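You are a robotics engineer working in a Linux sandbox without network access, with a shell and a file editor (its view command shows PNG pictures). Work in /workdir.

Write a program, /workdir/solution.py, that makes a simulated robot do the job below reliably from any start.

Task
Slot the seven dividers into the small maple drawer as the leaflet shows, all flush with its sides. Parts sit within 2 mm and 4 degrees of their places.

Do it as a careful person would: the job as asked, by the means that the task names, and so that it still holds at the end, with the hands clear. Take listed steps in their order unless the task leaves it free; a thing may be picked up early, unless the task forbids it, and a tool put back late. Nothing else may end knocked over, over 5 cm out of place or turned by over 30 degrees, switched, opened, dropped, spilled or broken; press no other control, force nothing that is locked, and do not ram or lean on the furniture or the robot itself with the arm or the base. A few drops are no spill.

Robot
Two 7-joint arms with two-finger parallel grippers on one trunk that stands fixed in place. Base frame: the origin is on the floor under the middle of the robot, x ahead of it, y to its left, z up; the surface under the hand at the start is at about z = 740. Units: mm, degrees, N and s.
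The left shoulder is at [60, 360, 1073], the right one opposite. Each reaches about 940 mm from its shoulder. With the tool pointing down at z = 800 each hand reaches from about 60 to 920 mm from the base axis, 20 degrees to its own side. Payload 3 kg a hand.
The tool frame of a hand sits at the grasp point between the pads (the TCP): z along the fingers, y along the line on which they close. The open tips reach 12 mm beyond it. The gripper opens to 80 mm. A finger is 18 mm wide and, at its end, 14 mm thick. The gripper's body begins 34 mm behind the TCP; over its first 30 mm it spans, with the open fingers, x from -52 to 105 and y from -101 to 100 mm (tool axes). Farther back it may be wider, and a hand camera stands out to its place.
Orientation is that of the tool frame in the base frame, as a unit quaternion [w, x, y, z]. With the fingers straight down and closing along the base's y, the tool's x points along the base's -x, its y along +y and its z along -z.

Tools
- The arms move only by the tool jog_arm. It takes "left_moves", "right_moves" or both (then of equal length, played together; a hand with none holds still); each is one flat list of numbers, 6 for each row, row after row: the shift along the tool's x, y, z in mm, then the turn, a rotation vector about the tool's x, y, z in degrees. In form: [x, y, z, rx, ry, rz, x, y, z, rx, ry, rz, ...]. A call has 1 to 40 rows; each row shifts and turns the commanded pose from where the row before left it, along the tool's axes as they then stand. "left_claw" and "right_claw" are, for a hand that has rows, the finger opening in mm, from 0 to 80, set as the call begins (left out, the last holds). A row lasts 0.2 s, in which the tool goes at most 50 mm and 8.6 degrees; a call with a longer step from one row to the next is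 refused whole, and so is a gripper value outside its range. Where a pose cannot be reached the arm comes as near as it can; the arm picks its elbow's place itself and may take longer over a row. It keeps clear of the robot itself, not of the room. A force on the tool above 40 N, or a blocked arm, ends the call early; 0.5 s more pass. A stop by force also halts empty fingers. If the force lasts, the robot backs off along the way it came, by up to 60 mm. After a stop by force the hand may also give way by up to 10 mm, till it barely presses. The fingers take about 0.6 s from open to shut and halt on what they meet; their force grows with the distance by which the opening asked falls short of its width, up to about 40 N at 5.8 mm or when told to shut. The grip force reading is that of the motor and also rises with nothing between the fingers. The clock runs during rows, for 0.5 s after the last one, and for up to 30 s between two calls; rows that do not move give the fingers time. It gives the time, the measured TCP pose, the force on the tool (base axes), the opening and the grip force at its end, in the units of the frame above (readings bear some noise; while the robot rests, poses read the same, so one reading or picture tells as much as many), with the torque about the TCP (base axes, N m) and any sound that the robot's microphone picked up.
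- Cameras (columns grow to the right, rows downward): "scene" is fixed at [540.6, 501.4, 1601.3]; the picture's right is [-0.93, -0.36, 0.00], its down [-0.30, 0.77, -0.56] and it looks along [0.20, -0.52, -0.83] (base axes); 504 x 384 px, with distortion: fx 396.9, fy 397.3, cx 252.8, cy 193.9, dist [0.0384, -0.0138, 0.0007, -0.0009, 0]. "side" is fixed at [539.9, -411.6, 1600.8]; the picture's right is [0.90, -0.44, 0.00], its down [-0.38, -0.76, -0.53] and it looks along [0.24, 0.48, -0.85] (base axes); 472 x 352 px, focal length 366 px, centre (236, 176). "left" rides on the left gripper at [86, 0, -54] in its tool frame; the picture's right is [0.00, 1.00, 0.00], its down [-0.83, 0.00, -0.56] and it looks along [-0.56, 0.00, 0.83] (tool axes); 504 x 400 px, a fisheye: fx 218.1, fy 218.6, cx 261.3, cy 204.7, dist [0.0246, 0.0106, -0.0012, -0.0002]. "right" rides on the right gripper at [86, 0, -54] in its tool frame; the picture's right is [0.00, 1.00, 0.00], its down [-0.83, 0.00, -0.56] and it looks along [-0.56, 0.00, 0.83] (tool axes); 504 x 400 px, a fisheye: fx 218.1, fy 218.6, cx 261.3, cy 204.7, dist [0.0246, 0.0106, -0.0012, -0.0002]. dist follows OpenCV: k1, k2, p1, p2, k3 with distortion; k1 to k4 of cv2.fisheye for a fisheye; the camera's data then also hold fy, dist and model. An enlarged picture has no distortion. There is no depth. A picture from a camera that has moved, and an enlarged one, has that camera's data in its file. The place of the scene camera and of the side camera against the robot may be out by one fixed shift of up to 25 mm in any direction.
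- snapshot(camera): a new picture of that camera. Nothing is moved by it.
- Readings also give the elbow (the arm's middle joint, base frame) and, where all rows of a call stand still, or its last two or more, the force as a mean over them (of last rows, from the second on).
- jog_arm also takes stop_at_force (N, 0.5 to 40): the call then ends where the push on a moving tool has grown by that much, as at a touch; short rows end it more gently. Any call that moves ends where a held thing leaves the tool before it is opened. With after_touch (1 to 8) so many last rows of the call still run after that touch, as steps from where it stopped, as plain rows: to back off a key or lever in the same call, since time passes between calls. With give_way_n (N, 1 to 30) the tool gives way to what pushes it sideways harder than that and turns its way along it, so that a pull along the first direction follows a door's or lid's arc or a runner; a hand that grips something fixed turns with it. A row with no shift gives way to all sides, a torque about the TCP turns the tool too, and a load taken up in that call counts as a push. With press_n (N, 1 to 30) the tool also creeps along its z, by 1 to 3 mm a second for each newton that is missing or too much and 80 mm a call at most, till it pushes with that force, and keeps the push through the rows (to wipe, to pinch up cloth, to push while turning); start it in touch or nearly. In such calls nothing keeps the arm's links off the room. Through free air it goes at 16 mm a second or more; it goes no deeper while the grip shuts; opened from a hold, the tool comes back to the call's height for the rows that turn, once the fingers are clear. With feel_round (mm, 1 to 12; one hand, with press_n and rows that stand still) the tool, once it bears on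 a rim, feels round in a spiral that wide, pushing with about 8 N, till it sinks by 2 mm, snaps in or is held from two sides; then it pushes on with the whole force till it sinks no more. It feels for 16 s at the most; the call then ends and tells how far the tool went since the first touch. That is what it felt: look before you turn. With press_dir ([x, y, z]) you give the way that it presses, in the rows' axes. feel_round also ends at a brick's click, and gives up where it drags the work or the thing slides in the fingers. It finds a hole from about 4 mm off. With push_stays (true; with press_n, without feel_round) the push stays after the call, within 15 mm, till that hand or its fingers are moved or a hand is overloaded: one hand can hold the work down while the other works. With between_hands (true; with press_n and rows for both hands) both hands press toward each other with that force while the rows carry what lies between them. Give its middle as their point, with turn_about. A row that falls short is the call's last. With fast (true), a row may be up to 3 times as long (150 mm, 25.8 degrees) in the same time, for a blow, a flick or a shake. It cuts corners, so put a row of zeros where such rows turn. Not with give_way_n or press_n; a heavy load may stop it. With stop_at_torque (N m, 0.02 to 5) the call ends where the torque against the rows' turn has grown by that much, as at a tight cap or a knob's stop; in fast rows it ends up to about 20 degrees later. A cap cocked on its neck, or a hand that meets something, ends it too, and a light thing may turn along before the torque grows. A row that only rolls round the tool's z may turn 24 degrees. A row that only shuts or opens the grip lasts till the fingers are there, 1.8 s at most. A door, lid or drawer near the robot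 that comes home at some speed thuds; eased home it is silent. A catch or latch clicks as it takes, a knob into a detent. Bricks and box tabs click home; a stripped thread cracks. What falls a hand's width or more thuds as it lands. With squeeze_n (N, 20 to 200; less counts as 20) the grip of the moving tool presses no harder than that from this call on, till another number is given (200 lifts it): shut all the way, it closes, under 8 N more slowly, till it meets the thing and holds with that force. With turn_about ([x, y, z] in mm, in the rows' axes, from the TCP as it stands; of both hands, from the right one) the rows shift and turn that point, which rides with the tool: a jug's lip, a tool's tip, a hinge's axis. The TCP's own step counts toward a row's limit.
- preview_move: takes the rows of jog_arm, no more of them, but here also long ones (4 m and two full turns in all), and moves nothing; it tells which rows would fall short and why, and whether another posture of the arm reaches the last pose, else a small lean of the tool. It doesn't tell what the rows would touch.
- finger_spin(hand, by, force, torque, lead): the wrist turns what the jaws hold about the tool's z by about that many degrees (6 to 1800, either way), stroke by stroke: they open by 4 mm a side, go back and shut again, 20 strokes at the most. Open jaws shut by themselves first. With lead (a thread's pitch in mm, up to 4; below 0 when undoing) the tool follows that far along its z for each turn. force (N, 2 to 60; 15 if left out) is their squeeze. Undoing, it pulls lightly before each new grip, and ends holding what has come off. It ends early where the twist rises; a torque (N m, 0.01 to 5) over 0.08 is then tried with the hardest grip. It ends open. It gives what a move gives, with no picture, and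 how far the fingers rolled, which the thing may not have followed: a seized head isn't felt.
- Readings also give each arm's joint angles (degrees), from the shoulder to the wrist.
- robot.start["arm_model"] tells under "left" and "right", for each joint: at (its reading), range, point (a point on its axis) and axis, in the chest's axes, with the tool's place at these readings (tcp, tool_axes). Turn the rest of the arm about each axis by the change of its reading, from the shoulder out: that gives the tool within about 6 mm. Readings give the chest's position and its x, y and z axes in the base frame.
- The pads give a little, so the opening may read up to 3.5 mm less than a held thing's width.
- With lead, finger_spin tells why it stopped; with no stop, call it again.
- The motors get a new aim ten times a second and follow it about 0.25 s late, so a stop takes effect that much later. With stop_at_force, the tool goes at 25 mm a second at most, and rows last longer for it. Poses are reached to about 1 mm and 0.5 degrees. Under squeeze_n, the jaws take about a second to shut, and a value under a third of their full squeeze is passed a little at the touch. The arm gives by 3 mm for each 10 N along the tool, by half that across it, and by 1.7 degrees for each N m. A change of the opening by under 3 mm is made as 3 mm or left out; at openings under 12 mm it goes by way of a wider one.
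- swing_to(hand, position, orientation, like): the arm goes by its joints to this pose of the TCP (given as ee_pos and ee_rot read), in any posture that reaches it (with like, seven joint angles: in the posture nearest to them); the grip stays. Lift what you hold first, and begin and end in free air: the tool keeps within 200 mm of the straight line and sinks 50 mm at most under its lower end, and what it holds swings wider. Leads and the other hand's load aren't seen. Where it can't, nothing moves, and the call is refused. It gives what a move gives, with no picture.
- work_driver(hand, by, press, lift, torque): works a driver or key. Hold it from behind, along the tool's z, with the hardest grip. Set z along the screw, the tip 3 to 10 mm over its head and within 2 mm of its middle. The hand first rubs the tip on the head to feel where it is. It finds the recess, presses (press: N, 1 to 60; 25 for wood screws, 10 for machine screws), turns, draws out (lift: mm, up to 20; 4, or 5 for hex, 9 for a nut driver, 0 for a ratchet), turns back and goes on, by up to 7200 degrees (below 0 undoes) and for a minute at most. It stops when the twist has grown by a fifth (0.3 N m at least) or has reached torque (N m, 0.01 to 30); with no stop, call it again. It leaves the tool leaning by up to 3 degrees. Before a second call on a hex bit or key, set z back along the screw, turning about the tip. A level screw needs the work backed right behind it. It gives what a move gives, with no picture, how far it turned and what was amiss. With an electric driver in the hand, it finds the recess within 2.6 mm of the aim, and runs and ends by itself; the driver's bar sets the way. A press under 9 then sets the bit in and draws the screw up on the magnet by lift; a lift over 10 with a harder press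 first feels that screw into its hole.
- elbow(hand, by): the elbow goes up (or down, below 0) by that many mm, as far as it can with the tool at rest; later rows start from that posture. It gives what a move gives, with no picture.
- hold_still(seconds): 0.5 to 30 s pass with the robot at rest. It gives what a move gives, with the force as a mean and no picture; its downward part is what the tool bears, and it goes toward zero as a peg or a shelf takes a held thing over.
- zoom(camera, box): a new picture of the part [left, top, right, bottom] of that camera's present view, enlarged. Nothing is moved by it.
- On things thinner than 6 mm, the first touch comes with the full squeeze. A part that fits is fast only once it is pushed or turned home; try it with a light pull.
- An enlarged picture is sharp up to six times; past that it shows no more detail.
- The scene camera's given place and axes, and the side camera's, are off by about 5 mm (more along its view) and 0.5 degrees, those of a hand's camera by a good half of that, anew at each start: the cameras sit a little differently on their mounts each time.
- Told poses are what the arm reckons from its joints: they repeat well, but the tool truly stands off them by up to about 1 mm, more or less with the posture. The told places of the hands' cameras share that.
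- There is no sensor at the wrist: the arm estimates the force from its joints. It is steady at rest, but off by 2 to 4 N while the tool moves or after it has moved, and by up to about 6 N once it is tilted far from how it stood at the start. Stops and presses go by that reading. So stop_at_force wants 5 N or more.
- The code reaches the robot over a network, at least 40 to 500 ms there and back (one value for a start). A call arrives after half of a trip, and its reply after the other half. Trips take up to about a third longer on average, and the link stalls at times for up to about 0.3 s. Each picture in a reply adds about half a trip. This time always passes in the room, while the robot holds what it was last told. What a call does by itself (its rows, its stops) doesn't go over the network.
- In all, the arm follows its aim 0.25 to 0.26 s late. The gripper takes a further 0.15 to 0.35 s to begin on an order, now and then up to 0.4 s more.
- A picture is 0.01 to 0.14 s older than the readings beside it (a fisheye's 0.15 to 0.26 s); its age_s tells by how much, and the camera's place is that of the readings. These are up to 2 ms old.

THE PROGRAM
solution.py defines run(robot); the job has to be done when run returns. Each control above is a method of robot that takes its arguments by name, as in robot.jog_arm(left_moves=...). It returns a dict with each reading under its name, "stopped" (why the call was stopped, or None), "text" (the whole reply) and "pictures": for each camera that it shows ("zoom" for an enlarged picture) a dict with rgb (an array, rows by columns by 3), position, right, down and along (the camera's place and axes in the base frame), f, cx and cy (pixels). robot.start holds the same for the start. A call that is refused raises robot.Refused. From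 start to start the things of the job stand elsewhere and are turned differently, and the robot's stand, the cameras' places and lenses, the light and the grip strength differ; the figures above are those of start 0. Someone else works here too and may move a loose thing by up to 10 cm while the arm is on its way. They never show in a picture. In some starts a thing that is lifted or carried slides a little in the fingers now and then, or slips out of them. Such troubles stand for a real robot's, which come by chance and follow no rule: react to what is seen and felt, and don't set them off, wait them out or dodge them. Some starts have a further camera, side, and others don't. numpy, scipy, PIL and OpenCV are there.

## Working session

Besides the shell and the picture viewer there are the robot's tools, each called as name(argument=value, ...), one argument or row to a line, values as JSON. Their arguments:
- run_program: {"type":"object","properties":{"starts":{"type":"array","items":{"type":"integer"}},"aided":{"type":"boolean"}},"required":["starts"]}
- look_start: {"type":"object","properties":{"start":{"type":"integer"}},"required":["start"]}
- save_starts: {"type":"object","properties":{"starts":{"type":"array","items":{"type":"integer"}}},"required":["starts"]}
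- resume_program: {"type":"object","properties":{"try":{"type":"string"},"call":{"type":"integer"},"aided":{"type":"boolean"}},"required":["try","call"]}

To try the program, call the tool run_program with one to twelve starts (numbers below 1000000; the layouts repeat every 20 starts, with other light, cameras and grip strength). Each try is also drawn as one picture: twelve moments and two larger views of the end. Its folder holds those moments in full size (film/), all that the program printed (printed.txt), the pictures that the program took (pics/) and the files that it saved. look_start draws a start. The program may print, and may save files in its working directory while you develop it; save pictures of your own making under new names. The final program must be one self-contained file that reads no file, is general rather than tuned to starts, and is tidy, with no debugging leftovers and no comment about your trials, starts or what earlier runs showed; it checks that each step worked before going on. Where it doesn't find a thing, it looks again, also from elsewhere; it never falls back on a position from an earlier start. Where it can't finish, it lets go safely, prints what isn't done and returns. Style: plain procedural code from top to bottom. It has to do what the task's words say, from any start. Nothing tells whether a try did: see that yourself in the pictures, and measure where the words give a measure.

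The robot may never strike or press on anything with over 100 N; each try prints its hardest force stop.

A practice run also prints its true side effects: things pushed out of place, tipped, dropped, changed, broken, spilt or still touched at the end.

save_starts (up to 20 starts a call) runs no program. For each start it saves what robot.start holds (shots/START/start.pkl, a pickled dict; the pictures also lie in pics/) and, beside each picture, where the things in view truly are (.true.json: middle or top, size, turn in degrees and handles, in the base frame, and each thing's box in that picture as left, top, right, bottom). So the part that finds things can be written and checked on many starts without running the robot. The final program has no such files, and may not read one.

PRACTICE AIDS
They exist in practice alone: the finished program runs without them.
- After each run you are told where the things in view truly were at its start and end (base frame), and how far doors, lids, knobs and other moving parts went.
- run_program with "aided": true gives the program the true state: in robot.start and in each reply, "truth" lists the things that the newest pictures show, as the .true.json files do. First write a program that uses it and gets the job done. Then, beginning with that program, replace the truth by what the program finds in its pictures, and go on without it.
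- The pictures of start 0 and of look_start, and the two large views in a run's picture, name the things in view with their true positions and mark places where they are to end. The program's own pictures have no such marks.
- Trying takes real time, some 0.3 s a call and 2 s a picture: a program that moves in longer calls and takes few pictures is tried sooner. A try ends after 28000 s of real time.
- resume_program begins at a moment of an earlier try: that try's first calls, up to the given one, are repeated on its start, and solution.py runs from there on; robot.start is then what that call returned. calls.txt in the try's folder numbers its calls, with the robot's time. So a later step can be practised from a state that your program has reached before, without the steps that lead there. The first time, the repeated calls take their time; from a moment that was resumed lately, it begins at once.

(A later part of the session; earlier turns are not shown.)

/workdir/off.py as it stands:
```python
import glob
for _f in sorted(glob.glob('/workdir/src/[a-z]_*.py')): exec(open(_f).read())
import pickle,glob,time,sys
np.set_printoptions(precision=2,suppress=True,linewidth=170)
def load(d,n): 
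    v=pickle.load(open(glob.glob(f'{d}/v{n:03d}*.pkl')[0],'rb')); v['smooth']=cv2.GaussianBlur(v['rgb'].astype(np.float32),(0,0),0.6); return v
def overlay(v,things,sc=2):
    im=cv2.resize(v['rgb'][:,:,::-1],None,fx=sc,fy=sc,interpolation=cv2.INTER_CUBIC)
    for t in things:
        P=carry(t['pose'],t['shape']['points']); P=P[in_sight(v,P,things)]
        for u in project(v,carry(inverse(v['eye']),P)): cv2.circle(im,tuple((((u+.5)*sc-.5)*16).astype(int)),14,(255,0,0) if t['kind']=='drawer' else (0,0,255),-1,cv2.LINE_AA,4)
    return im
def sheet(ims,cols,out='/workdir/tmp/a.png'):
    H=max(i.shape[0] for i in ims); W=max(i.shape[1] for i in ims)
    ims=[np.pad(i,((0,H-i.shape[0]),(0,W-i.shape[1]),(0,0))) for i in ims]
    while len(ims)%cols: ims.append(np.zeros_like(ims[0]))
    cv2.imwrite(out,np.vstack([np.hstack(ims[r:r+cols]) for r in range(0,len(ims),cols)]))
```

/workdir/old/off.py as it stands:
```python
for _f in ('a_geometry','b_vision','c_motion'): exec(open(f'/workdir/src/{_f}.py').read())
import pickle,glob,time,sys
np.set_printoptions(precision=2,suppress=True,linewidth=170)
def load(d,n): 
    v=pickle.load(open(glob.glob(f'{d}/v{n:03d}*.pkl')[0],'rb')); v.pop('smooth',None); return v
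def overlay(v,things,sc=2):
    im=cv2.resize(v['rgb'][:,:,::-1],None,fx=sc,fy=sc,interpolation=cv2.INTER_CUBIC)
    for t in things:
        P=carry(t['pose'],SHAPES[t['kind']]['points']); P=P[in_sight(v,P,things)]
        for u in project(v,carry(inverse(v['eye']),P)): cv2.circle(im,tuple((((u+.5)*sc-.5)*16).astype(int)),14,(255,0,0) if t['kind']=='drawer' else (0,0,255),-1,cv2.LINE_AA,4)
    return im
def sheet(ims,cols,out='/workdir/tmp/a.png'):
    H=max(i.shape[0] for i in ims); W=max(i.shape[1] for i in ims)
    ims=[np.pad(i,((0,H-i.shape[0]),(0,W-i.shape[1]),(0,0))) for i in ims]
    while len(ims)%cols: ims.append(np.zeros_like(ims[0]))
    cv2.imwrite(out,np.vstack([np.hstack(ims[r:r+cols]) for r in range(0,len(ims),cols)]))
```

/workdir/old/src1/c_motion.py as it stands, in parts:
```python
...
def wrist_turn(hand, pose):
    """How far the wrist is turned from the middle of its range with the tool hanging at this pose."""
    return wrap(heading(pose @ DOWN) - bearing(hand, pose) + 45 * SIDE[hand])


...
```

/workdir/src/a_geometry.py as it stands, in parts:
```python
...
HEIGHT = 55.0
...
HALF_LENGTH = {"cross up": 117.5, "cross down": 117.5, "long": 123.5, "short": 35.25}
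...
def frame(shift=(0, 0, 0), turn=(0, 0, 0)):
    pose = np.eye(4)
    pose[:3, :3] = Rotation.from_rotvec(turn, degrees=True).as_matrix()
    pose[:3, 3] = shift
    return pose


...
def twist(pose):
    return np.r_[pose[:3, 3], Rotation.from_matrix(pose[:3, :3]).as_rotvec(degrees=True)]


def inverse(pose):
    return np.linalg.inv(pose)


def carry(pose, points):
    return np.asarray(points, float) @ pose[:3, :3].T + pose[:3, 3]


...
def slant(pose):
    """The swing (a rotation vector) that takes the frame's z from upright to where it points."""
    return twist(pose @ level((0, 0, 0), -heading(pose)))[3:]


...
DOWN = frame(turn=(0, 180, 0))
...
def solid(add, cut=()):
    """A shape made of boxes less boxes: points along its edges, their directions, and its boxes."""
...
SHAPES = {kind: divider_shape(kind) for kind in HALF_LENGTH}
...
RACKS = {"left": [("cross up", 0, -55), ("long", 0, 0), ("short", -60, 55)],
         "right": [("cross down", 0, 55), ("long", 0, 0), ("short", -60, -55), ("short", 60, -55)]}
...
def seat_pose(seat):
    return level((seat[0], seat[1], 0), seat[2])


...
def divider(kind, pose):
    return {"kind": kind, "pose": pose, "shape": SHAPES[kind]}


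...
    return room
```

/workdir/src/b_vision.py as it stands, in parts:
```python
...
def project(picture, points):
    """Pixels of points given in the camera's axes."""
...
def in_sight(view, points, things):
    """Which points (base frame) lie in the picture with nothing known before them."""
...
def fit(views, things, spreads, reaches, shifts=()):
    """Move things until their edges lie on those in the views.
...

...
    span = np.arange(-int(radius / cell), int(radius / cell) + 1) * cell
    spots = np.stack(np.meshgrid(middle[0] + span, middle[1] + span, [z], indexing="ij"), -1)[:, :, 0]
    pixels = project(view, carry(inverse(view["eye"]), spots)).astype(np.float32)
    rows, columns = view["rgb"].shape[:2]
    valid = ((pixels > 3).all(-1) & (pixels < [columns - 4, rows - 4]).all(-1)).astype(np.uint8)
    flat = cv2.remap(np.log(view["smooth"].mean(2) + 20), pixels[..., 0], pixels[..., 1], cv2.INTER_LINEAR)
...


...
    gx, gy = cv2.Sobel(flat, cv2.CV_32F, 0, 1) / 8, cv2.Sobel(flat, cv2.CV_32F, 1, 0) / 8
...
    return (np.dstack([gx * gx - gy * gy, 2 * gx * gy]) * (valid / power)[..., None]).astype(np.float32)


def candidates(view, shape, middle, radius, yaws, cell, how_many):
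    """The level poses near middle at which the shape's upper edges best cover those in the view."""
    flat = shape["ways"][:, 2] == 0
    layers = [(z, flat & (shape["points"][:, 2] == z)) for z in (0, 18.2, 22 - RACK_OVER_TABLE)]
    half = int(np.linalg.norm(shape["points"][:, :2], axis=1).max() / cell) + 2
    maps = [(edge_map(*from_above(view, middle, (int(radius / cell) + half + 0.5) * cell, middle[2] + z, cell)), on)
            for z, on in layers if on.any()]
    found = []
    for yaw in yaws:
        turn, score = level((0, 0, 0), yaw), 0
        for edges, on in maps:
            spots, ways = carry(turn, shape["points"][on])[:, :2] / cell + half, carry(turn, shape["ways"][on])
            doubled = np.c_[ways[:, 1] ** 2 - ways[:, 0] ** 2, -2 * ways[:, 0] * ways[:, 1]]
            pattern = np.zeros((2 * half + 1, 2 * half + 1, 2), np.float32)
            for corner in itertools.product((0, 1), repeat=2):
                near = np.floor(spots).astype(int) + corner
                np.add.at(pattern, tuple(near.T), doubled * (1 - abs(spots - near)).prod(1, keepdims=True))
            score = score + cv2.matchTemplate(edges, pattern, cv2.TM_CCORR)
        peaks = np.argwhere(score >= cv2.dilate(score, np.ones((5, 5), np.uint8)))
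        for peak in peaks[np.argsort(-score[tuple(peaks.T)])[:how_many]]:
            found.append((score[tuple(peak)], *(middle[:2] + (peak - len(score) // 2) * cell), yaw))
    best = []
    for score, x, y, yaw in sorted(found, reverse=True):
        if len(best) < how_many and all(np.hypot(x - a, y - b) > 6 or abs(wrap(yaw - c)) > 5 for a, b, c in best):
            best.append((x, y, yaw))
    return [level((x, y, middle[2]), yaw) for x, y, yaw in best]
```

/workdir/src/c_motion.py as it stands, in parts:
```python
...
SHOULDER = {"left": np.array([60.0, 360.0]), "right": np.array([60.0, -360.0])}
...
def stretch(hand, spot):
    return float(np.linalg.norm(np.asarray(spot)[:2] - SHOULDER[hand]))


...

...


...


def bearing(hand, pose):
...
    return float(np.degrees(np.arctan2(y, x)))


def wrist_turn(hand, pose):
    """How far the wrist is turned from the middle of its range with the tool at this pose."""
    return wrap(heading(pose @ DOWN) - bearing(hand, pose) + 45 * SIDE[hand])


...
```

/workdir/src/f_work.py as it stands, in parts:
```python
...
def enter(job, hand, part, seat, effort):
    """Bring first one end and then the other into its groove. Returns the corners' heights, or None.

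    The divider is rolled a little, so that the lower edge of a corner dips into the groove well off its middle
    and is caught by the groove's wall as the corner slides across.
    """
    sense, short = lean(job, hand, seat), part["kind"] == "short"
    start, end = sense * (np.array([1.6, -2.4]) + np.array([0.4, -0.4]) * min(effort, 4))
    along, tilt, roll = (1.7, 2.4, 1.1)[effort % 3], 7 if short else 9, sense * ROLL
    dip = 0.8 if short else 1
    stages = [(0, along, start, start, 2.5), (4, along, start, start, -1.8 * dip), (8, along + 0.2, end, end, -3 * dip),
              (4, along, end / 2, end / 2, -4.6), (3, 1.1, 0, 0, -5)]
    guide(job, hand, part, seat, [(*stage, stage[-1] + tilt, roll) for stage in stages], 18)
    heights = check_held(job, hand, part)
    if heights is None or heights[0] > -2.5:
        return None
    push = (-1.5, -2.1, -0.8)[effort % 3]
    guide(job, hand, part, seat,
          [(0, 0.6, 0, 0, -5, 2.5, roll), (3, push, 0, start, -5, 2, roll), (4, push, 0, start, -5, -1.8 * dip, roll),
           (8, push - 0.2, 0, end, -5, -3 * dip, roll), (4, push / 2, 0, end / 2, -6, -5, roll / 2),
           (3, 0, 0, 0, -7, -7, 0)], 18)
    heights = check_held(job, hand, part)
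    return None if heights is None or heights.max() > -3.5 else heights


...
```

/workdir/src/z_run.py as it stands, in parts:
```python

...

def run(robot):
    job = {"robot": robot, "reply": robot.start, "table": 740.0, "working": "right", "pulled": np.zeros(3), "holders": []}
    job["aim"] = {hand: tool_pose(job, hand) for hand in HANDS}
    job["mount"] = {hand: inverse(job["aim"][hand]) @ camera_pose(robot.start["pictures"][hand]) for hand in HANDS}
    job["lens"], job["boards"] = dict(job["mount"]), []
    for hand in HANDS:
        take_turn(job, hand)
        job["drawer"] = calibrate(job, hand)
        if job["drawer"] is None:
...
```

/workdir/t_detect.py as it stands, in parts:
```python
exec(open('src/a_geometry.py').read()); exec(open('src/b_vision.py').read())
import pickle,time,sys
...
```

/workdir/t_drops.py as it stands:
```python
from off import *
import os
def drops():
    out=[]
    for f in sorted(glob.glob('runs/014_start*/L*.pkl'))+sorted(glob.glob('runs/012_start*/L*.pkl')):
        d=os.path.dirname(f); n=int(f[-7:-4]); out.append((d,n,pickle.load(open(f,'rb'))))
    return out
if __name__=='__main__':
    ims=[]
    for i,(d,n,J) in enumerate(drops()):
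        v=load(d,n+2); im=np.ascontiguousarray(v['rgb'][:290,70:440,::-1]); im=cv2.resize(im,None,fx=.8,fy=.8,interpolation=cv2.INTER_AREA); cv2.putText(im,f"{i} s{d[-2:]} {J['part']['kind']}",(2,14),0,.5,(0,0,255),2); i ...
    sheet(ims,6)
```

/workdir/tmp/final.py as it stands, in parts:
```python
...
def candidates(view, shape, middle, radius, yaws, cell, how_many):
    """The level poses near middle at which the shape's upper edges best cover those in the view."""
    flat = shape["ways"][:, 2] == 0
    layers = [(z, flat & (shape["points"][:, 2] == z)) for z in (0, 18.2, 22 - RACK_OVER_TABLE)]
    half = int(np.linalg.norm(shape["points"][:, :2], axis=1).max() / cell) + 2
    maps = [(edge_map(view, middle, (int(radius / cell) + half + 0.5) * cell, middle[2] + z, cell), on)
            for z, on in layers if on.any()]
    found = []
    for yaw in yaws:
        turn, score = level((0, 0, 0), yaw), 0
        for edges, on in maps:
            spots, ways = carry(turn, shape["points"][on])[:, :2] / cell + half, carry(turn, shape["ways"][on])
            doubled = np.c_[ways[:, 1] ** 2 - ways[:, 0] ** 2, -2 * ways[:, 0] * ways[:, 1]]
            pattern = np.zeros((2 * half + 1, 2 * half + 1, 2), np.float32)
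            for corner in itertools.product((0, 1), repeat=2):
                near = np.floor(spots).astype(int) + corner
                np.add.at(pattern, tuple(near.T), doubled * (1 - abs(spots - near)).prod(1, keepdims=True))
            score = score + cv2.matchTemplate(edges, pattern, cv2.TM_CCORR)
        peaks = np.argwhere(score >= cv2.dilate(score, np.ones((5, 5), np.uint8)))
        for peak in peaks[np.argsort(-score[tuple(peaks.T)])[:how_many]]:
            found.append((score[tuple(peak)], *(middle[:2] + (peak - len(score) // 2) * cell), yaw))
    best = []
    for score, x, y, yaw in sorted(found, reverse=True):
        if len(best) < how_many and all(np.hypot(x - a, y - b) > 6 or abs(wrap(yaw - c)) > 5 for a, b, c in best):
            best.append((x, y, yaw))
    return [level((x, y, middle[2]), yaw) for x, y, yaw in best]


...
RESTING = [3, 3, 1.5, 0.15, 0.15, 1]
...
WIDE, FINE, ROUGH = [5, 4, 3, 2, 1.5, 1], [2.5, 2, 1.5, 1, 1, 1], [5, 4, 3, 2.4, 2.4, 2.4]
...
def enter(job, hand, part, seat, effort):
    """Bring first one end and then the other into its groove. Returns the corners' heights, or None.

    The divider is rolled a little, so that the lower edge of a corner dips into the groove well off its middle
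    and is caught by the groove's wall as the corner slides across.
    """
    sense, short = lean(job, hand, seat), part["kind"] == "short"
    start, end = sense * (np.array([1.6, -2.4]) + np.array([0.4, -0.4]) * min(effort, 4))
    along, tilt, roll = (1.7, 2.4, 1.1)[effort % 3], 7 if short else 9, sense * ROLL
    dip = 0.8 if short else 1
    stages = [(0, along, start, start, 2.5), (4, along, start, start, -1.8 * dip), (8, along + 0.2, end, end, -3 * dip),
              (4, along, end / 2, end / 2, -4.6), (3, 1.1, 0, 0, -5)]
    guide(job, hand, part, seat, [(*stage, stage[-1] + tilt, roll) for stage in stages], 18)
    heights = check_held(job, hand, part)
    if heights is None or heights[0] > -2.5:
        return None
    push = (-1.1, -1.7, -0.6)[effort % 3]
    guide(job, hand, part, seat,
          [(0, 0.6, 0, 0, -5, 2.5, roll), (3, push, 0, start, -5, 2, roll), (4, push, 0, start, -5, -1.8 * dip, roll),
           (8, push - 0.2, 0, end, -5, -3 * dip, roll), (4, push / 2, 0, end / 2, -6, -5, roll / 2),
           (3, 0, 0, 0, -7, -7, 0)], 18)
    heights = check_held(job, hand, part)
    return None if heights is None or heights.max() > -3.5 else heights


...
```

```bash
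cd /workdir && python - <<'EOF'
s=open('src/c_motion.py').read()
a=s.index('def bearing'); b=s.index('def wrist_turn')
s=s[:a]+'''def wrist(pose):
    return pose[:3, 3] - 210 * pose[:3, 2]


def forearm(hand, pose):
    """About which way the forearm points with the tool at this pose."""
    out = (wrist(pose)[:2] - SHOULDER[hand]) / stretch(hand, wrist(pose))
    return np.r_[0.82 * out, -0.57]


def bearing(hand, pose):
    """The heading at which the tool would be in line with the forearm."""
    x, y, _ = carry(frame(turn=-slant(pose @ DOWN)), forearm(hand, pose))
    return float(np.degrees(np.arctan2(y, x)))


'''+s[b:]
s=s.replace('with the tool hanging at this pose','with the tool at this pose')
open('src/c_motion.py','w').write(s)

s=open('src/b_vision.py').read()
a=s.index('def edge_map'); b=s.index('def candidates')
s=s[:a]+'''def from_above(view, middle, radius, z, cell):
    """The view laid out on a level plane (rows along x, log brightness), and where it is valid."""
    span = np.arange(-int(radius / cell), int(radius / cell) + 1) * cell
    spots = np.stack(np.meshgrid(middle[0] + span, middle[1] + span, [z], indexing="ij"), -1)[:, :, 0]
    pixels = project(view, carry(inverse(view["eye"]), spots)).astype(np.float32)
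    rows, columns = view["rgb"].shape[:2]
    valid = ((pixels > 3).all(-1) & (pixels < [columns - 4, rows - 4]).all(-1)).astype(np.uint8)
    flat = cv2.remap(np.log(view["smooth"].mean(2) + 20), pixels[..., 0], pixels[..., 1], cv2.INTER_LINEAR)
    return flat, cv2.erode(valid, np.ones((5, 5), np.uint8))


def edge_map(flat, valid, faint=0.05):
    """The edges in a laid-out view, each as a vector of twice its angle."""
    gx, gy = cv2.Sobel(flat, cv2.CV_32F, 0, 1) / 8, cv2.Sobel(flat, cv2.CV_32F, 1, 0) / 8
    power = gx * gx + gy * gy + faint ** 2
    return (np.dstack([gx * gx - gy * gy, 2 * gx * gy]) * (valid / power)[..., None]).astype(np.float32)


'''+s[b:]
s=s.replace('''(edge_map(view, middle, (int(radius / cell) + half + 0.5) * cell, middle[2] + z, cell), on)''','''(edge_map(*from_above(view, middle, (int(radius / cell) + half + 0.5) * cell, middle[2] + z, cell)), on)''')
open('src/b_vision.py','w').write(s)

s=open('src/a_geometry.py').read()
s+='''

def clearance(points, things, table):
    """How far points lie outside the table and the things; below 0 inside."""
    room = points[..., 2] - table
    for thing in things:
        x, y, z = np.moveaxis(carry(inverse(thing["pose"]), points), -1, 0)
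        for (x0, x1), (y0, y1), (z0, z1) in thing["shape"]["boxes"]:
            room = np.minimum(room, np.max([x0 - x, x - x1, y0 - y, y - y1, z0 - z, z - z1], axis=0))
    return room
'''
open('src/a_geometry.py','w').write(s)

s=open('src/f_work.py').read()
s=s.replace('(-1.1, -1.7, -0.6)','(-1.5, -2.1, -0.8)')
i=s.index('def run(robot)')
open('src/f_work.py','w').write(s[:i].rstrip()+'\n')
open('src/z_run.py','w').write('\n\n# ---------------------------------------------------------------- the job\n\n'+s[i:])
EOF
cat > src/g_search.py <<'EOF'


# ---------------------------------------------------------------- finding a divider that has fallen

SEARCH_RADIUS = 240
FALLEN = [4, 4, 4, 3, 3, 3]
OVER = frame((0, 0, -HEIGHT), (180, 0, 0))


def on_plane(eye, z, points):
    return eye + (points - eye) * (z - eye[2]) / (points[..., 2:] - eye[2])


def unexplained(view, middle, things):
    """The sharp edges of a view that no known thing accounts for, as a map and as straight pieces."""
    flat, valid = from_above(view, middle, SEARCH_RADIUS, middle[2], 1)
    eye, corner = view["eye"][:3, 3], middle[:2] - SEARCH_RADIUS
    for thing in things:
        points, ways = carry(thing["pose"], thing["shape"]["points"]), thing["shape"]["ways"] @ thing["pose"][:3, :3].T
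        dashes = (points[:, None] + ways[:, None] * [[-2.5], [2.5]])[in_sight(view, points, things)]
        dashes = on_plane(eye, middle[2], dashes)[..., :2] - corner
        cv2.polylines(valid, list(np.round(16 * dashes[..., ::-1]).astype(np.int32)), False, 0, 3, shift=4)
    edges = cv2.GaussianBlur(edge_map(flat - cv2.GaussianBlur(flat, (0, 0), 2.5), valid, 0.02), (0, 0), 0.7)
    grey = np.clip((flat - np.median(flat[valid > 0] if valid.any() else flat)) * 140 + 128, 0, 255).astype(np.uint8)
    pieces = cv2.createLineSegmentDetector().detect(grey)[0]
    pieces = np.zeros((0, 2, 2)) if pieces is None else pieces.reshape(-1, 2, 2)[..., ::-1]
    pieces = np.dstack([pieces + corner, np.full(pieces.shape[:2], middle[2])])
    layer = {"eye": eye, "z": middle[2], "corner": corner, "edges": edges}
    return dict(layer, pieces=pieces[(np.linalg.norm(pieces[:, 1] - pieces[:, 0], axis=1) > 18)
                                     & (line_support([layer], pieces) > 0.12)])


def support(layers, points, ways):
    """How well points with their directions lie on the layers' edges, summed over the layers."""
    total = 0
    for layer in layers:
        ray = points - layer["eye"]
        spots = np.clip(on_plane(layer["eye"], layer["z"], points)[..., :2] - layer["corner"] + 0.5, 0, 2 * SEARCH_RADIUS)
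        edge = layer["edges"][spots[..., 0].astype(int), spots[..., 1].astype(int)]
        x, y = np.moveaxis(ways[..., :2] - ray[..., :2] * ways[..., 2:] / ray[..., 2:], -1, 0)
        total = total + (edge[..., 0] * (y * y - x * x) - edge[..., 1] * 2 * x * y) / (x * x + y * y + 0.02)
    return total


def along_lines(lines):
    way = lines[..., 1:, :] - lines[..., :1, :]
    return lines[..., :1, :] + way * np.linspace(0.05, 0.95, 10)[:, None], way / np.linalg.norm(way, axis=-1, keepdims=True)


def line_support(layers, lines):
    return support(layers, *along_lines(lines)).mean(-1)


def free_lines(layers, things, table, how_many):
    """The straight edges in space, clear of the known things, that the layers agree on best."""
    lines = []
    for first, second in itertools.permutations(layers, 2):
        rays, normals = first["pieces"] - first["eye"], np.cross(*np.moveaxis(second["pieces"] - second["eye"], 1, 0))
        share = (normals @ (second["eye"] - first["eye"]))[:, None, None] / (np.einsum("mk,nek->mne", normals, rays) + 1e-9)
        ends = (first["eye"] + share[..., None] * rays).reshape(-1, 2, 3)
        lines.append(ends[(abs(ends[..., 2] - table - 75) < 76).all(1)])
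    lines = np.concatenate(lines)
    length = np.linalg.norm(lines[:, 1] - lines[:, 0], axis=1)
    lines = lines[np.argsort(-(line_support(layers, lines) - 0.8) * np.sqrt(np.minimum(length, 150)))[:1500]]
    best = []
    for line in lines[np.median(clearance(along_lines(lines)[0], things, table), axis=1) > 3.5]:
        if len(best) < how_many and all(np.linalg.norm(np.cross(line - other[0], along_lines(other)[1]), axis=1).max() > 2.5
                                        for other in best):
            best.append(line)
    return best


def poses_on_line(layers, line, kind):
    """Poses of a divider that has one edge on the line, each with its support: first the roll, then the slide."""
    shape, half, length = SHAPES[kind], HALF_LENGTH[kind], np.linalg.norm(line[1] - line[0])
    base = frame(line.mean(0))
    base[:3, :3] = Rotation.align_vectors([line[1] - line[0]], [(1, 0, 0)])[0].as_matrix()
    centred, found = frame((0, 0, HEIGHT / 2)), []
    lies = [(half, HEIGHT / 2, centred), (HEIGHT / 2, half, frame(turn=(0, 90, 0)) @ centred)] if kind == "short" else \
           [(half, HEIGHT / 2, centred), (half, HEIGHT / 2, centred @ OVER)]
    rolls = np.array([frame(turn=(roll, 0, 0)) for roll in np.arange(0, 360, 2.0)])
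    for long, wide, lie in lies:
        poses = np.concatenate([base @ rolls @ frame((0, side, wide)) for side in (-4.5, 4.5)])
        edges = np.array([[(-length / 2, y, z, 1), (length / 2, y, z, 1)] for y in (-4.5, 4.5) for z in (-wide, wide)])
        score = line_support(layers, np.einsum("pij,kej->pkei", poses[:, :3], edges)).sum(1)
        for _ in range(2 * (length < 2 * long + 10)):
            pose = poses[score.argmax()]
            score[np.linalg.norm(poses[:, :3, 3] - pose[:3, 3], axis=1) < 8] = -np.inf
            slides = np.arange(length / 2 - long - 6, long - length / 2 + 6, 1.5)
            points = carry(pose @ lie, shape["points"][::2]) + slides[:, None, None] * pose[:3, 0]
            worth = support(layers, points, shape["ways"][::2] @ (pose @ lie)[:3, :3].T).mean(1)
            found.append((worth.max(), pose @ frame((slides[worth.argmax()], 0, 0)) @ lie))
    return found


def find_fallen(views, kind, middle, guesses, things, table):
    """The divider as the views show it: at one of the guesses or anywhere round middle. None if it isn't there."""
    layers, tries = [unexplained(view, middle, things) for view in views], []
    found = [pair for line in free_lines(layers, things, table, 24) for pair in poses_on_line(layers, line, kind)]

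    def possible(pose, give):
        return -give < clearance(carry(pose, SHAPES[kind]["points"]), things, table).min() < give

    poses = [pose for _, pose in sorted(found, key=lambda pair: -pair[0])[:40] if possible(pose, 7)]
    for pose in guesses + poses[:10]:
        trial = divider(kind, pose)
        fit(views, [trial] + things, [FALLEN], WIDE[1:] + [1])
        if possible(trial["pose"], 3.5):
            tries.append(trial)
    return sorted(tries, key=evidence, reverse=True)
EOF
cat > t_fall.py <<'EOF'
from t_drops import *
sel=[int(a) for a in sys.argv[1:]]; ims=[]; extra={}; res={}
for i,(d,n,J) in enumerate(drops()):
    if sel and d not in [drops()[k][0] for k in sel]: continue
    t=time.time(); V=[load(d,n+k) for k in range(1,6)]; kind=J['part']['kind']; st=J['step']; things=J['holders']
    fit(V,things,[RESTING]*3,WIDE)
    things=things+extra.get(d,[])
    middle=np.r_[J['lost'][:2,3],J['table']+50]
    g=[J['drawer']['pose']@seat_pose(st['seat']),st['board']['pose']@seat_pose(st['part'][1])]
    r=find_fallen(V,kind,middle,g if os.environ.get('G') else [],things,J['table'])
    cen=lambda t:carry(t['pose'],[0,0,-27.5])
    rest=[x for x in r[1:] if np.linalg.norm(cen(x)-cen(r[0]))>4 or abs(x['pose'][:3,2]@r[0]['pose'][:3,2])<.98 or (kind!='short' and (x['pose'][:3,0]@r[0]['pose'][:3,0] if kind=='long' else 1)*(x['pose'][:3,2]@r[0]['pose'][:3,2])<0)]
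    print(i,d[-2:],kind,f'{time.time()-t:.1f}s',*([cen(r[0]).round(),'up',r[0]['pose'][2,:3].round(2)]+[f"{x['match']:.2f}/{x['score']:.2f}/{x['seen']}" for x in r[:1]+rest[:2]] if r else ['NONE']),flush=True)
    if r:
        extra[d]=extra.get(d,[])+r[:1]; res[i]=(kind,r[0]['pose'],[(t['kind'],t.get('parts'),t['pose']) for t in things],J['table'],J['hand'])
        v=max(V,key=lambda v:in_sight(v,carry(r[0]['pose'],SHAPES[kind]['points']),things+r[:1]).sum()+0*v['eye'][2,3])
        im=overlay(v,r[:1],1.5); c=np.clip((project(v,carry(inverse(v['eye']),cen(r[0])))*1.5).astype(int),150,[606,450]); im=np.ascontiguousarray(im[c[1]-150:c[1]+150,c[0]-150:c[0]+150])
    else: im=np.zeros((300,300,3),np.uint8)
    cv2.putText(im,f"{i}",(2,16),0,.6,(0,255,0),2); ims.append(im)
sheet(ims,6)
if not sel: pickle.dump(res,open('tmp/fallen.pkl','wb'))
EOF
python t_fall.py
```

```text
0 41 cross up 3.2s [570. 174. 780.] up [ 0.   -0.91  0.41] 0.39/0.25/875 0.40/0.24/819 0.37/0.23/818
1 41 long 3.3s [629. -40. 790.] up [ 0.24 -0.92  0.32] 0.62/0.34/1082 0.36/0.19/1070 0.26/0.15/1070
2 41 long 3.2s [ 613. -153.  781.] up [0.23 0.97 0.01] 0.77/0.43/988 0.46/0.23/1045 0.45/0.27/1018
3 42 long 2.9s [704. 188. 780.] up [-0.01 -0.87 -0.5 ] 0.33/0.18/1103 0.32/0.20/1104
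4 42 long 3.5s [675. -64. 798.] up [0.36 0.93 0.05] 0.70/0.42/1089 0.44/0.25/1113
5 42 cross down 2.9s [ 694. -259.  783.] up [-0.   -0.85  0.52] 0.44/0.23/1160 0.43/0.22/1196 0.43/0.24/1146
6 43 long 3.2s [615.   2. 797.] up [ 0.35 -0.93  0.12] 0.69/0.41/1094 0.50/0.29/1086 0.44/0.26/1069
7 43 cross down 3.2s [550.   1. 795.] up [0.33 0.94 0.02] 0.69/0.37/1023 0.43/0.25/1068 0.34/0.21/864
8 43 short 1.3s [757. 292. 773.] up [-0.18 -0.98 -0.06] 0.32/0.15/347
9 44 long 3.4s [585. 468. 786.] up [ 0.   -0.57  0.82] 0.76/0.47/1178 0.63/0.38/1184 0.61/0.36/1186
10 44 long 2.3s NONE
11 44 short 1.8s [504. -87. 783.] up [ 0.6  -0.8  -0.02] 0.39/0.21/402 0.31/0.19/315 0.29/0.17/323
12 45 long 3.4s [697. 249. 767.] up [0. 1. 0.] 0.81/0.54/1250
13 45 long 3.1s [ 689. -186.  796.] up [-0.  1.  0.] 0.53/0.34/1022 0.46/0.31/1021 0.34/0.17/1007
14 45 cross down 3.4s [673.  10. 785.] up [-0.26 -0.96 -0.13] 0.78/0.51/1083 0.49/0.28/1084 0.41/0.27/1067
15 46 long 2.6s NONE
16 46 cross down 2.3s NONE
17 46 short 1.6s [793. 340. 769.] up [ 0.08  1.   -0.05] 0.39/0.22/252 0.33/0.19/254 0.30/0.19/214
18 47 short 1.8s NONE
19 47 short 1.3s NONE
20 47 short 1.6s [634. 448. 780.] up [-0.    0.79 -0.62] 0.42/0.26/372
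21 53 cross up 3.5s [716. 142. 784.] up [ 0.26 -0.96 -0.03] 0.77/0.43/1199
22 53 long 3.5s [660. 136. 801.] up [-0.13  0.96 -0.25] 0.73/0.43/1190 0.61/0.30/1189 0.58/0.35/1194
23 53 long 3.5s [669.  68. 804.] up [ 0.24 -0.    0.97] 0.81/0.51/1075 0.67/0.44/1070 0.67/0.43/1072
24 54 cross up 2.9s [775. 185. 744.] up [ 0. -1.  0.] 0.87/0.54/871 0.54/0.30/914 0.51/0.29/917
25 55 long 3.4s [608. 176. 808.] up [0.   1.   0.01] 0.75/0.45/1092 0.56/0.36/1077 0.40/0.19/1087
26 55 long 3.3s [603.  46. 822.] up [ 0.02  0.46 -0.89] 0.29/0.18/1082 0.29/0.21/979 0.28/0.20/1000
27 55 cross down 2.9s [ 589. -135.  783.] up [ 0.02  0.86 -0.5 ] 0.42/0.23/1151 0.42/0.21/1088 0.43/0.21/870
28 57 short 1.7s [729. 311. 769.] up [ 0.04 -1.    0.05] 0.42/0.21/297 0.34/0.24/340 0.29/0.16/315
29 57 short 1.8s [ 699. -137.  767.] up [-0.   -1.    0.01] 0.79/0.52/387 0.37/0.25/347 0.28/0.17/372
30 57 short 2.0s [ 818. -130.  773.] up [0.   0.98 0.17] 0.48/0.27/377 0.46/0.22/379 0.44/0.25/305
31 29 cross up 3.4s [719.  55. 782.] up [-0.26  0.97 -0.02] 0.65/0.35/1280 0.42/0.24/1176 0.42/0.24/1180
32 30 cross down 3.1s [ 731. -159.  783.] up [-0.    0.87  0.5 ] 0.50/0.30/1180 0.50/0.31/1176 0.49/0.31/1177
33 32 long 2.7s [693. 345. 783.] up [-0.    0.85  0.53] 0.48/0.28/1253 0.46/0.29/1240 0.45/0.29/1240
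```

View /workdir/tmp/a.png

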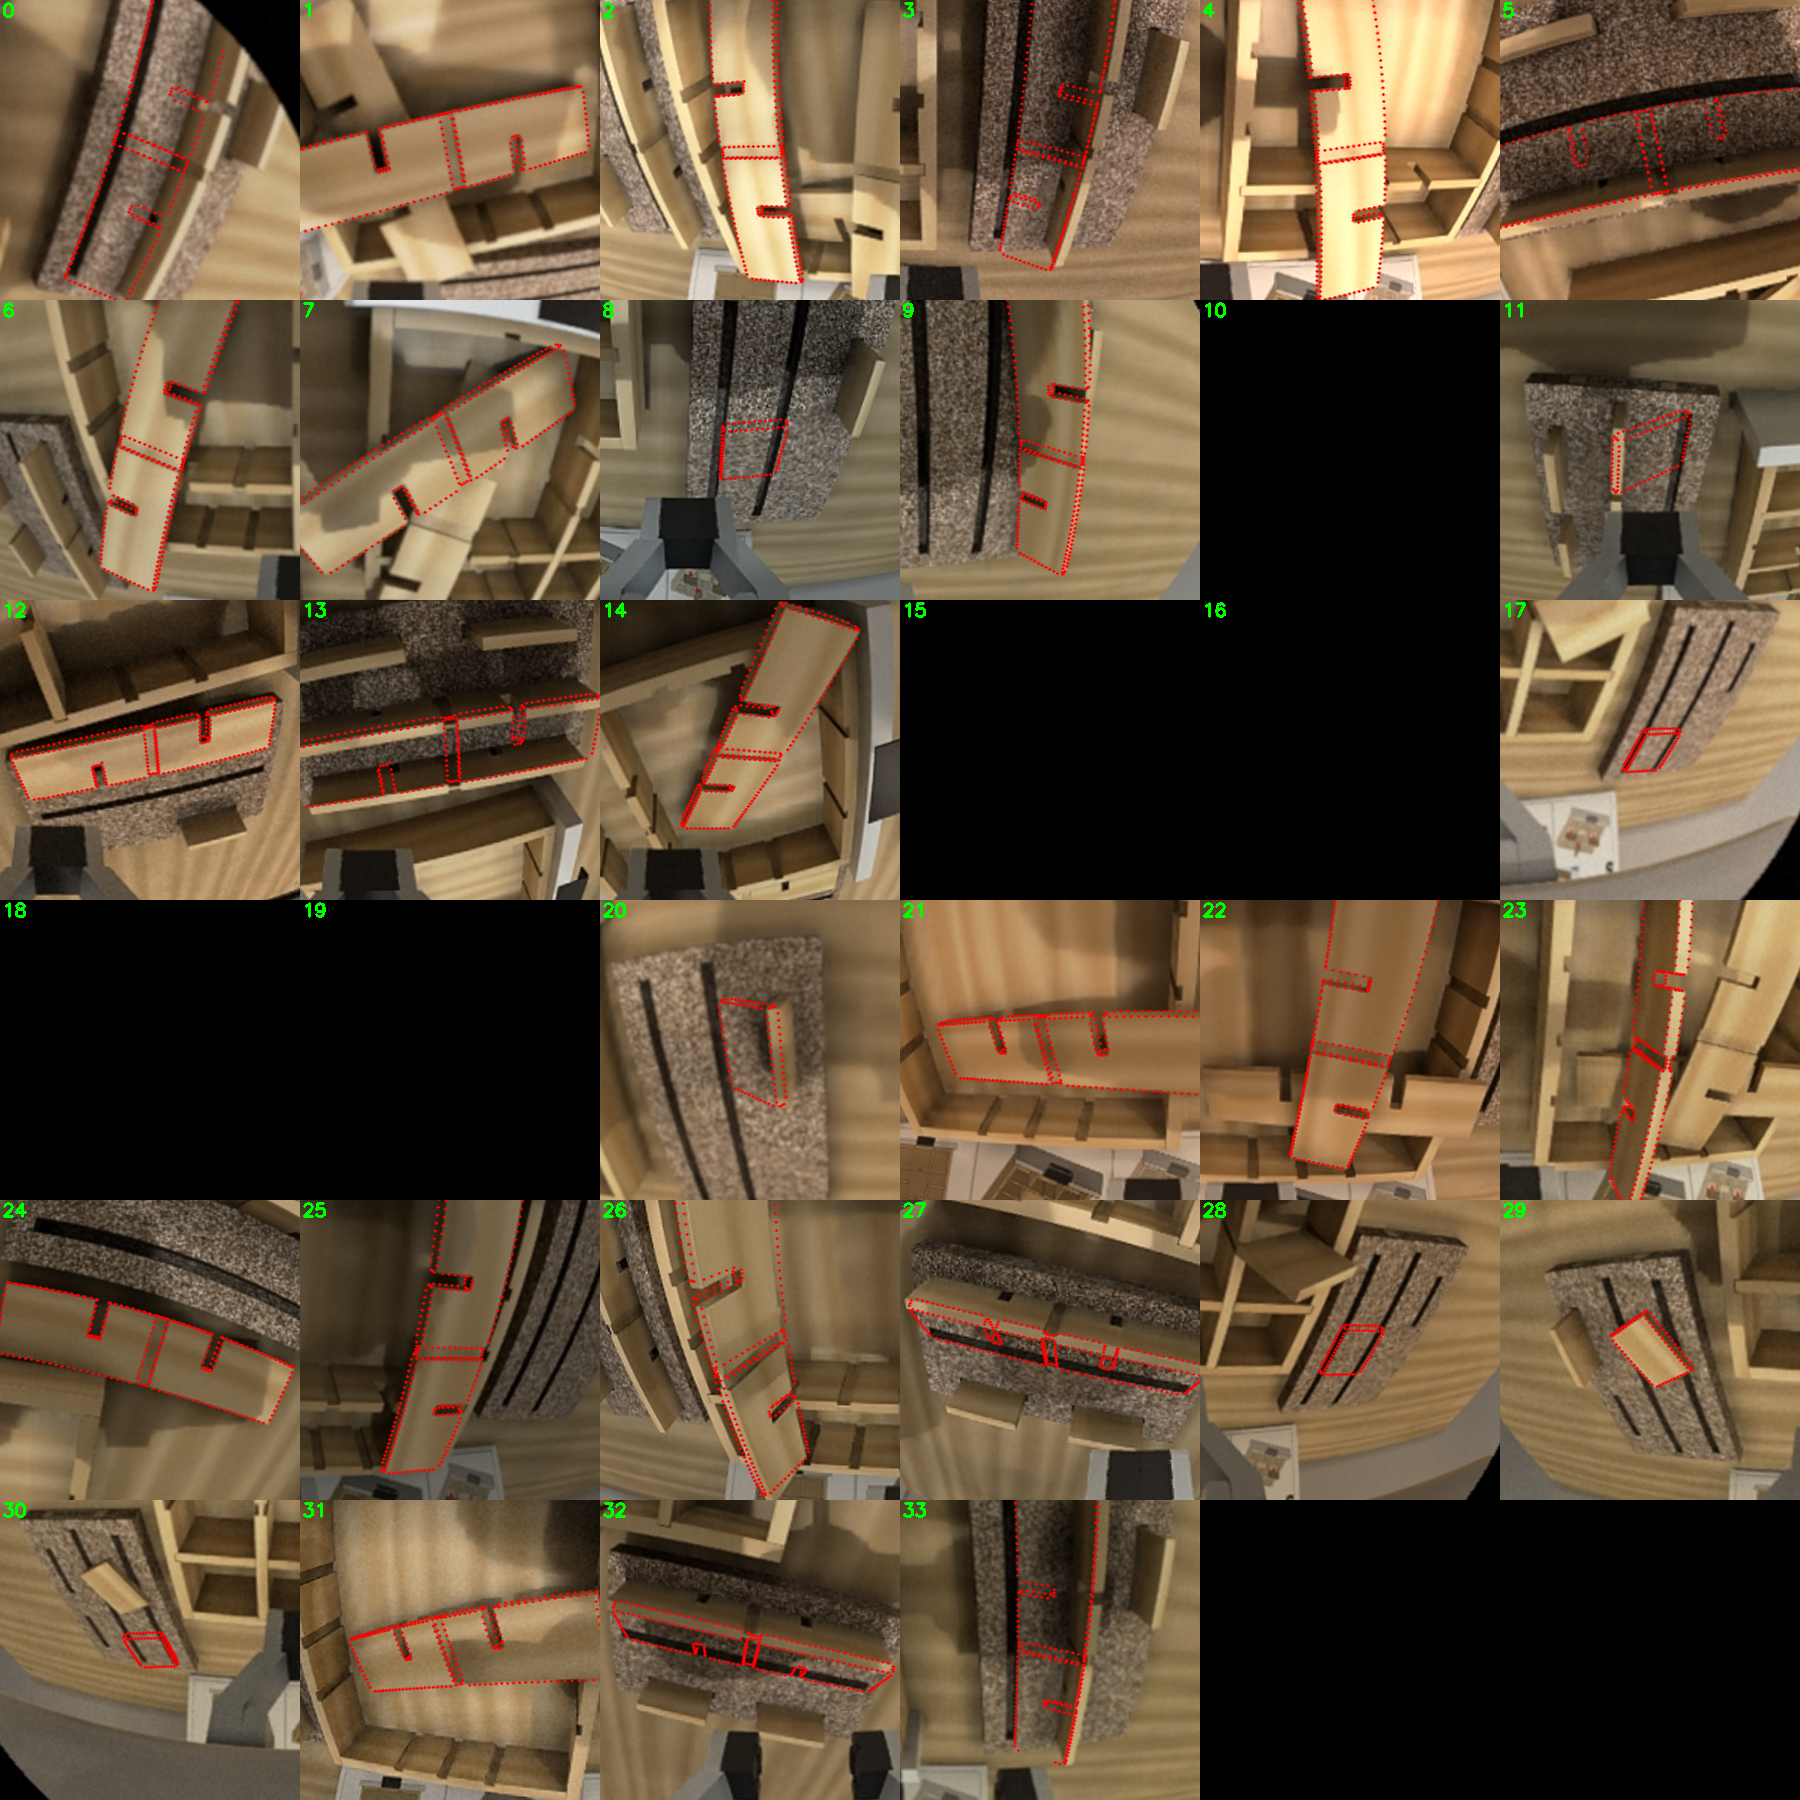

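```bash
cd /workdir && cat > t_slot.py <<'EOF'
from t_drops import *
D=drops(); ims=[]
for i in (17,19,28,12):
    d,n,J=D[i]; V=[load(d,n+k) for k in range(1,6)]; things=J['holders']; fit(V,things,[RESTING]*3,WIDE)
    b=J['step']['board']; hand='left' if b is things[1] else 'right'; print(hand,b['parts'],twist(b['pose']))
    for kind,x,y in RACKS[hand]:
        if (kind,(x,y,0)) in b['parts']: continue
        best=[]
        for e in np.arange(-1,5,.5):
            for w in np.arange(4.5,7,.25):
                sh=solid([[[x-HALF_LENGTH[kind]-e,x+HALF_LENGTH[kind]+e],[y-w,y+w],[-39.2,-39]]]); sh={k:(v[sh['points'][:,2]==-39] if k!='boxes' else v[:0]) for k,v in sh.items()}; sh['worth']=np.where(sh['ways'][:,1]==1,10.,1.)
                t={'shape':sh,'pose':b['pose']}; fit(V,[t]+[o for o in things if o is not b],[[.5,.5,.3,.01,.01,.1]],[1,1]); best.append((round(t['score'],2),e,w))
        print('  ',kind,[tuple(map(float,x)) for x in sorted(best,reverse=True)[:4]])
    for v in V[1:3]:
        xs=np.arange(-150,150,.4); ys=np.arange(-95,95,.4); P=carry(b['pose'],np.stack(np.meshgrid(xs,ys,[-39.]),-1)[:,:,0]); u=project(v,carry(inverse(v['eye']),P)).astype(np.float32)
        if i in (19,28): ims.append(cv2.remap(np.ascontiguousarray(v['rgb'][:,:,::-1]),u[...,0],u[...,1],cv2.INTER_CUBIC))
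sheet(ims,2)
EOF
python t_slot.py
```

```text
left [] [728.07 372.92 800.85   0.19  -0.18   0.66]
   cross up [(1.11, 1.5, 5.25), (1.06, 2.0, 5.25), (1.05, 1.5, 5.0), (1.05, 1.0, 5.25)]
   long [(0.99, 1.5, 5.25), (0.98, 2.0, 5.0), (0.98, 1.5, 5.0), (0.97, 2.0, 5.25)]
   short [(1.97, 2.0, 5.25), (1.95, 2.5, 5.25), (1.88, 2.0, 5.5), (1.85, 2.5, 5.5)]
right [] [ 696.6  -115.58  800.65   -0.12   -0.03   -2.64]
   cross down [(1.21, 2.0, 5.25), (1.15, 1.5, 5.25), (1.14, 2.0, 5.5), (1.09, 1.5, 5.5)]
   long [(1.18, 2.0, 5.25), (1.16, 2.0, 5.5), (1.0, 1.5, 5.25), (0.98, 2.5, 5.25)]
   short [(1.94, 2.0, 5.25), (1.88, 2.0, 5.5), (1.78, 1.5, 5.25), (1.75, 1.5, 5.5)]
   short [(1.12, 2.0, 6.75), (1.12, 2.0, 6.5), (1.11, 2.0, 5.25), (1.07, 2.5, 6.5)]
left [] [724.91 344.52 800.94   0.11  -0.02  -1.75]
   cross up [(1.15, 2.0, 5.25), (1.07, 1.5, 5.25), (1.05, 2.0, 5.0), (1.02, 2.0, 5.5)]
   long [(1.27, 2.0, 5.25), (1.26, 1.5, 5.25), (1.18, 1.5, 5.5), (1.16, 2.0, 5.5)]
   short [(2.04, 2.5, 5.25), (1.97, 2.0, 5.25), (1.93, 2.5, 5.5), (1.86, 2.0, 5.5)]
left [('short', (-60, 55, 0))] [694.29 313.96 801.11  -0.06   0.    -0.77]
   cross up [(0.21, 3.0, 6.5), (0.2, 3.0, 6.75), (0.19, 3.5, 6.75), (0.19, 3.5, 6.5)]
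   long [(1.13, 2.0, 5.25), (1.11, 1.5, 5.25), (1.06, 2.0, 5.5), (1.05, 1.5, 5.5)]
```

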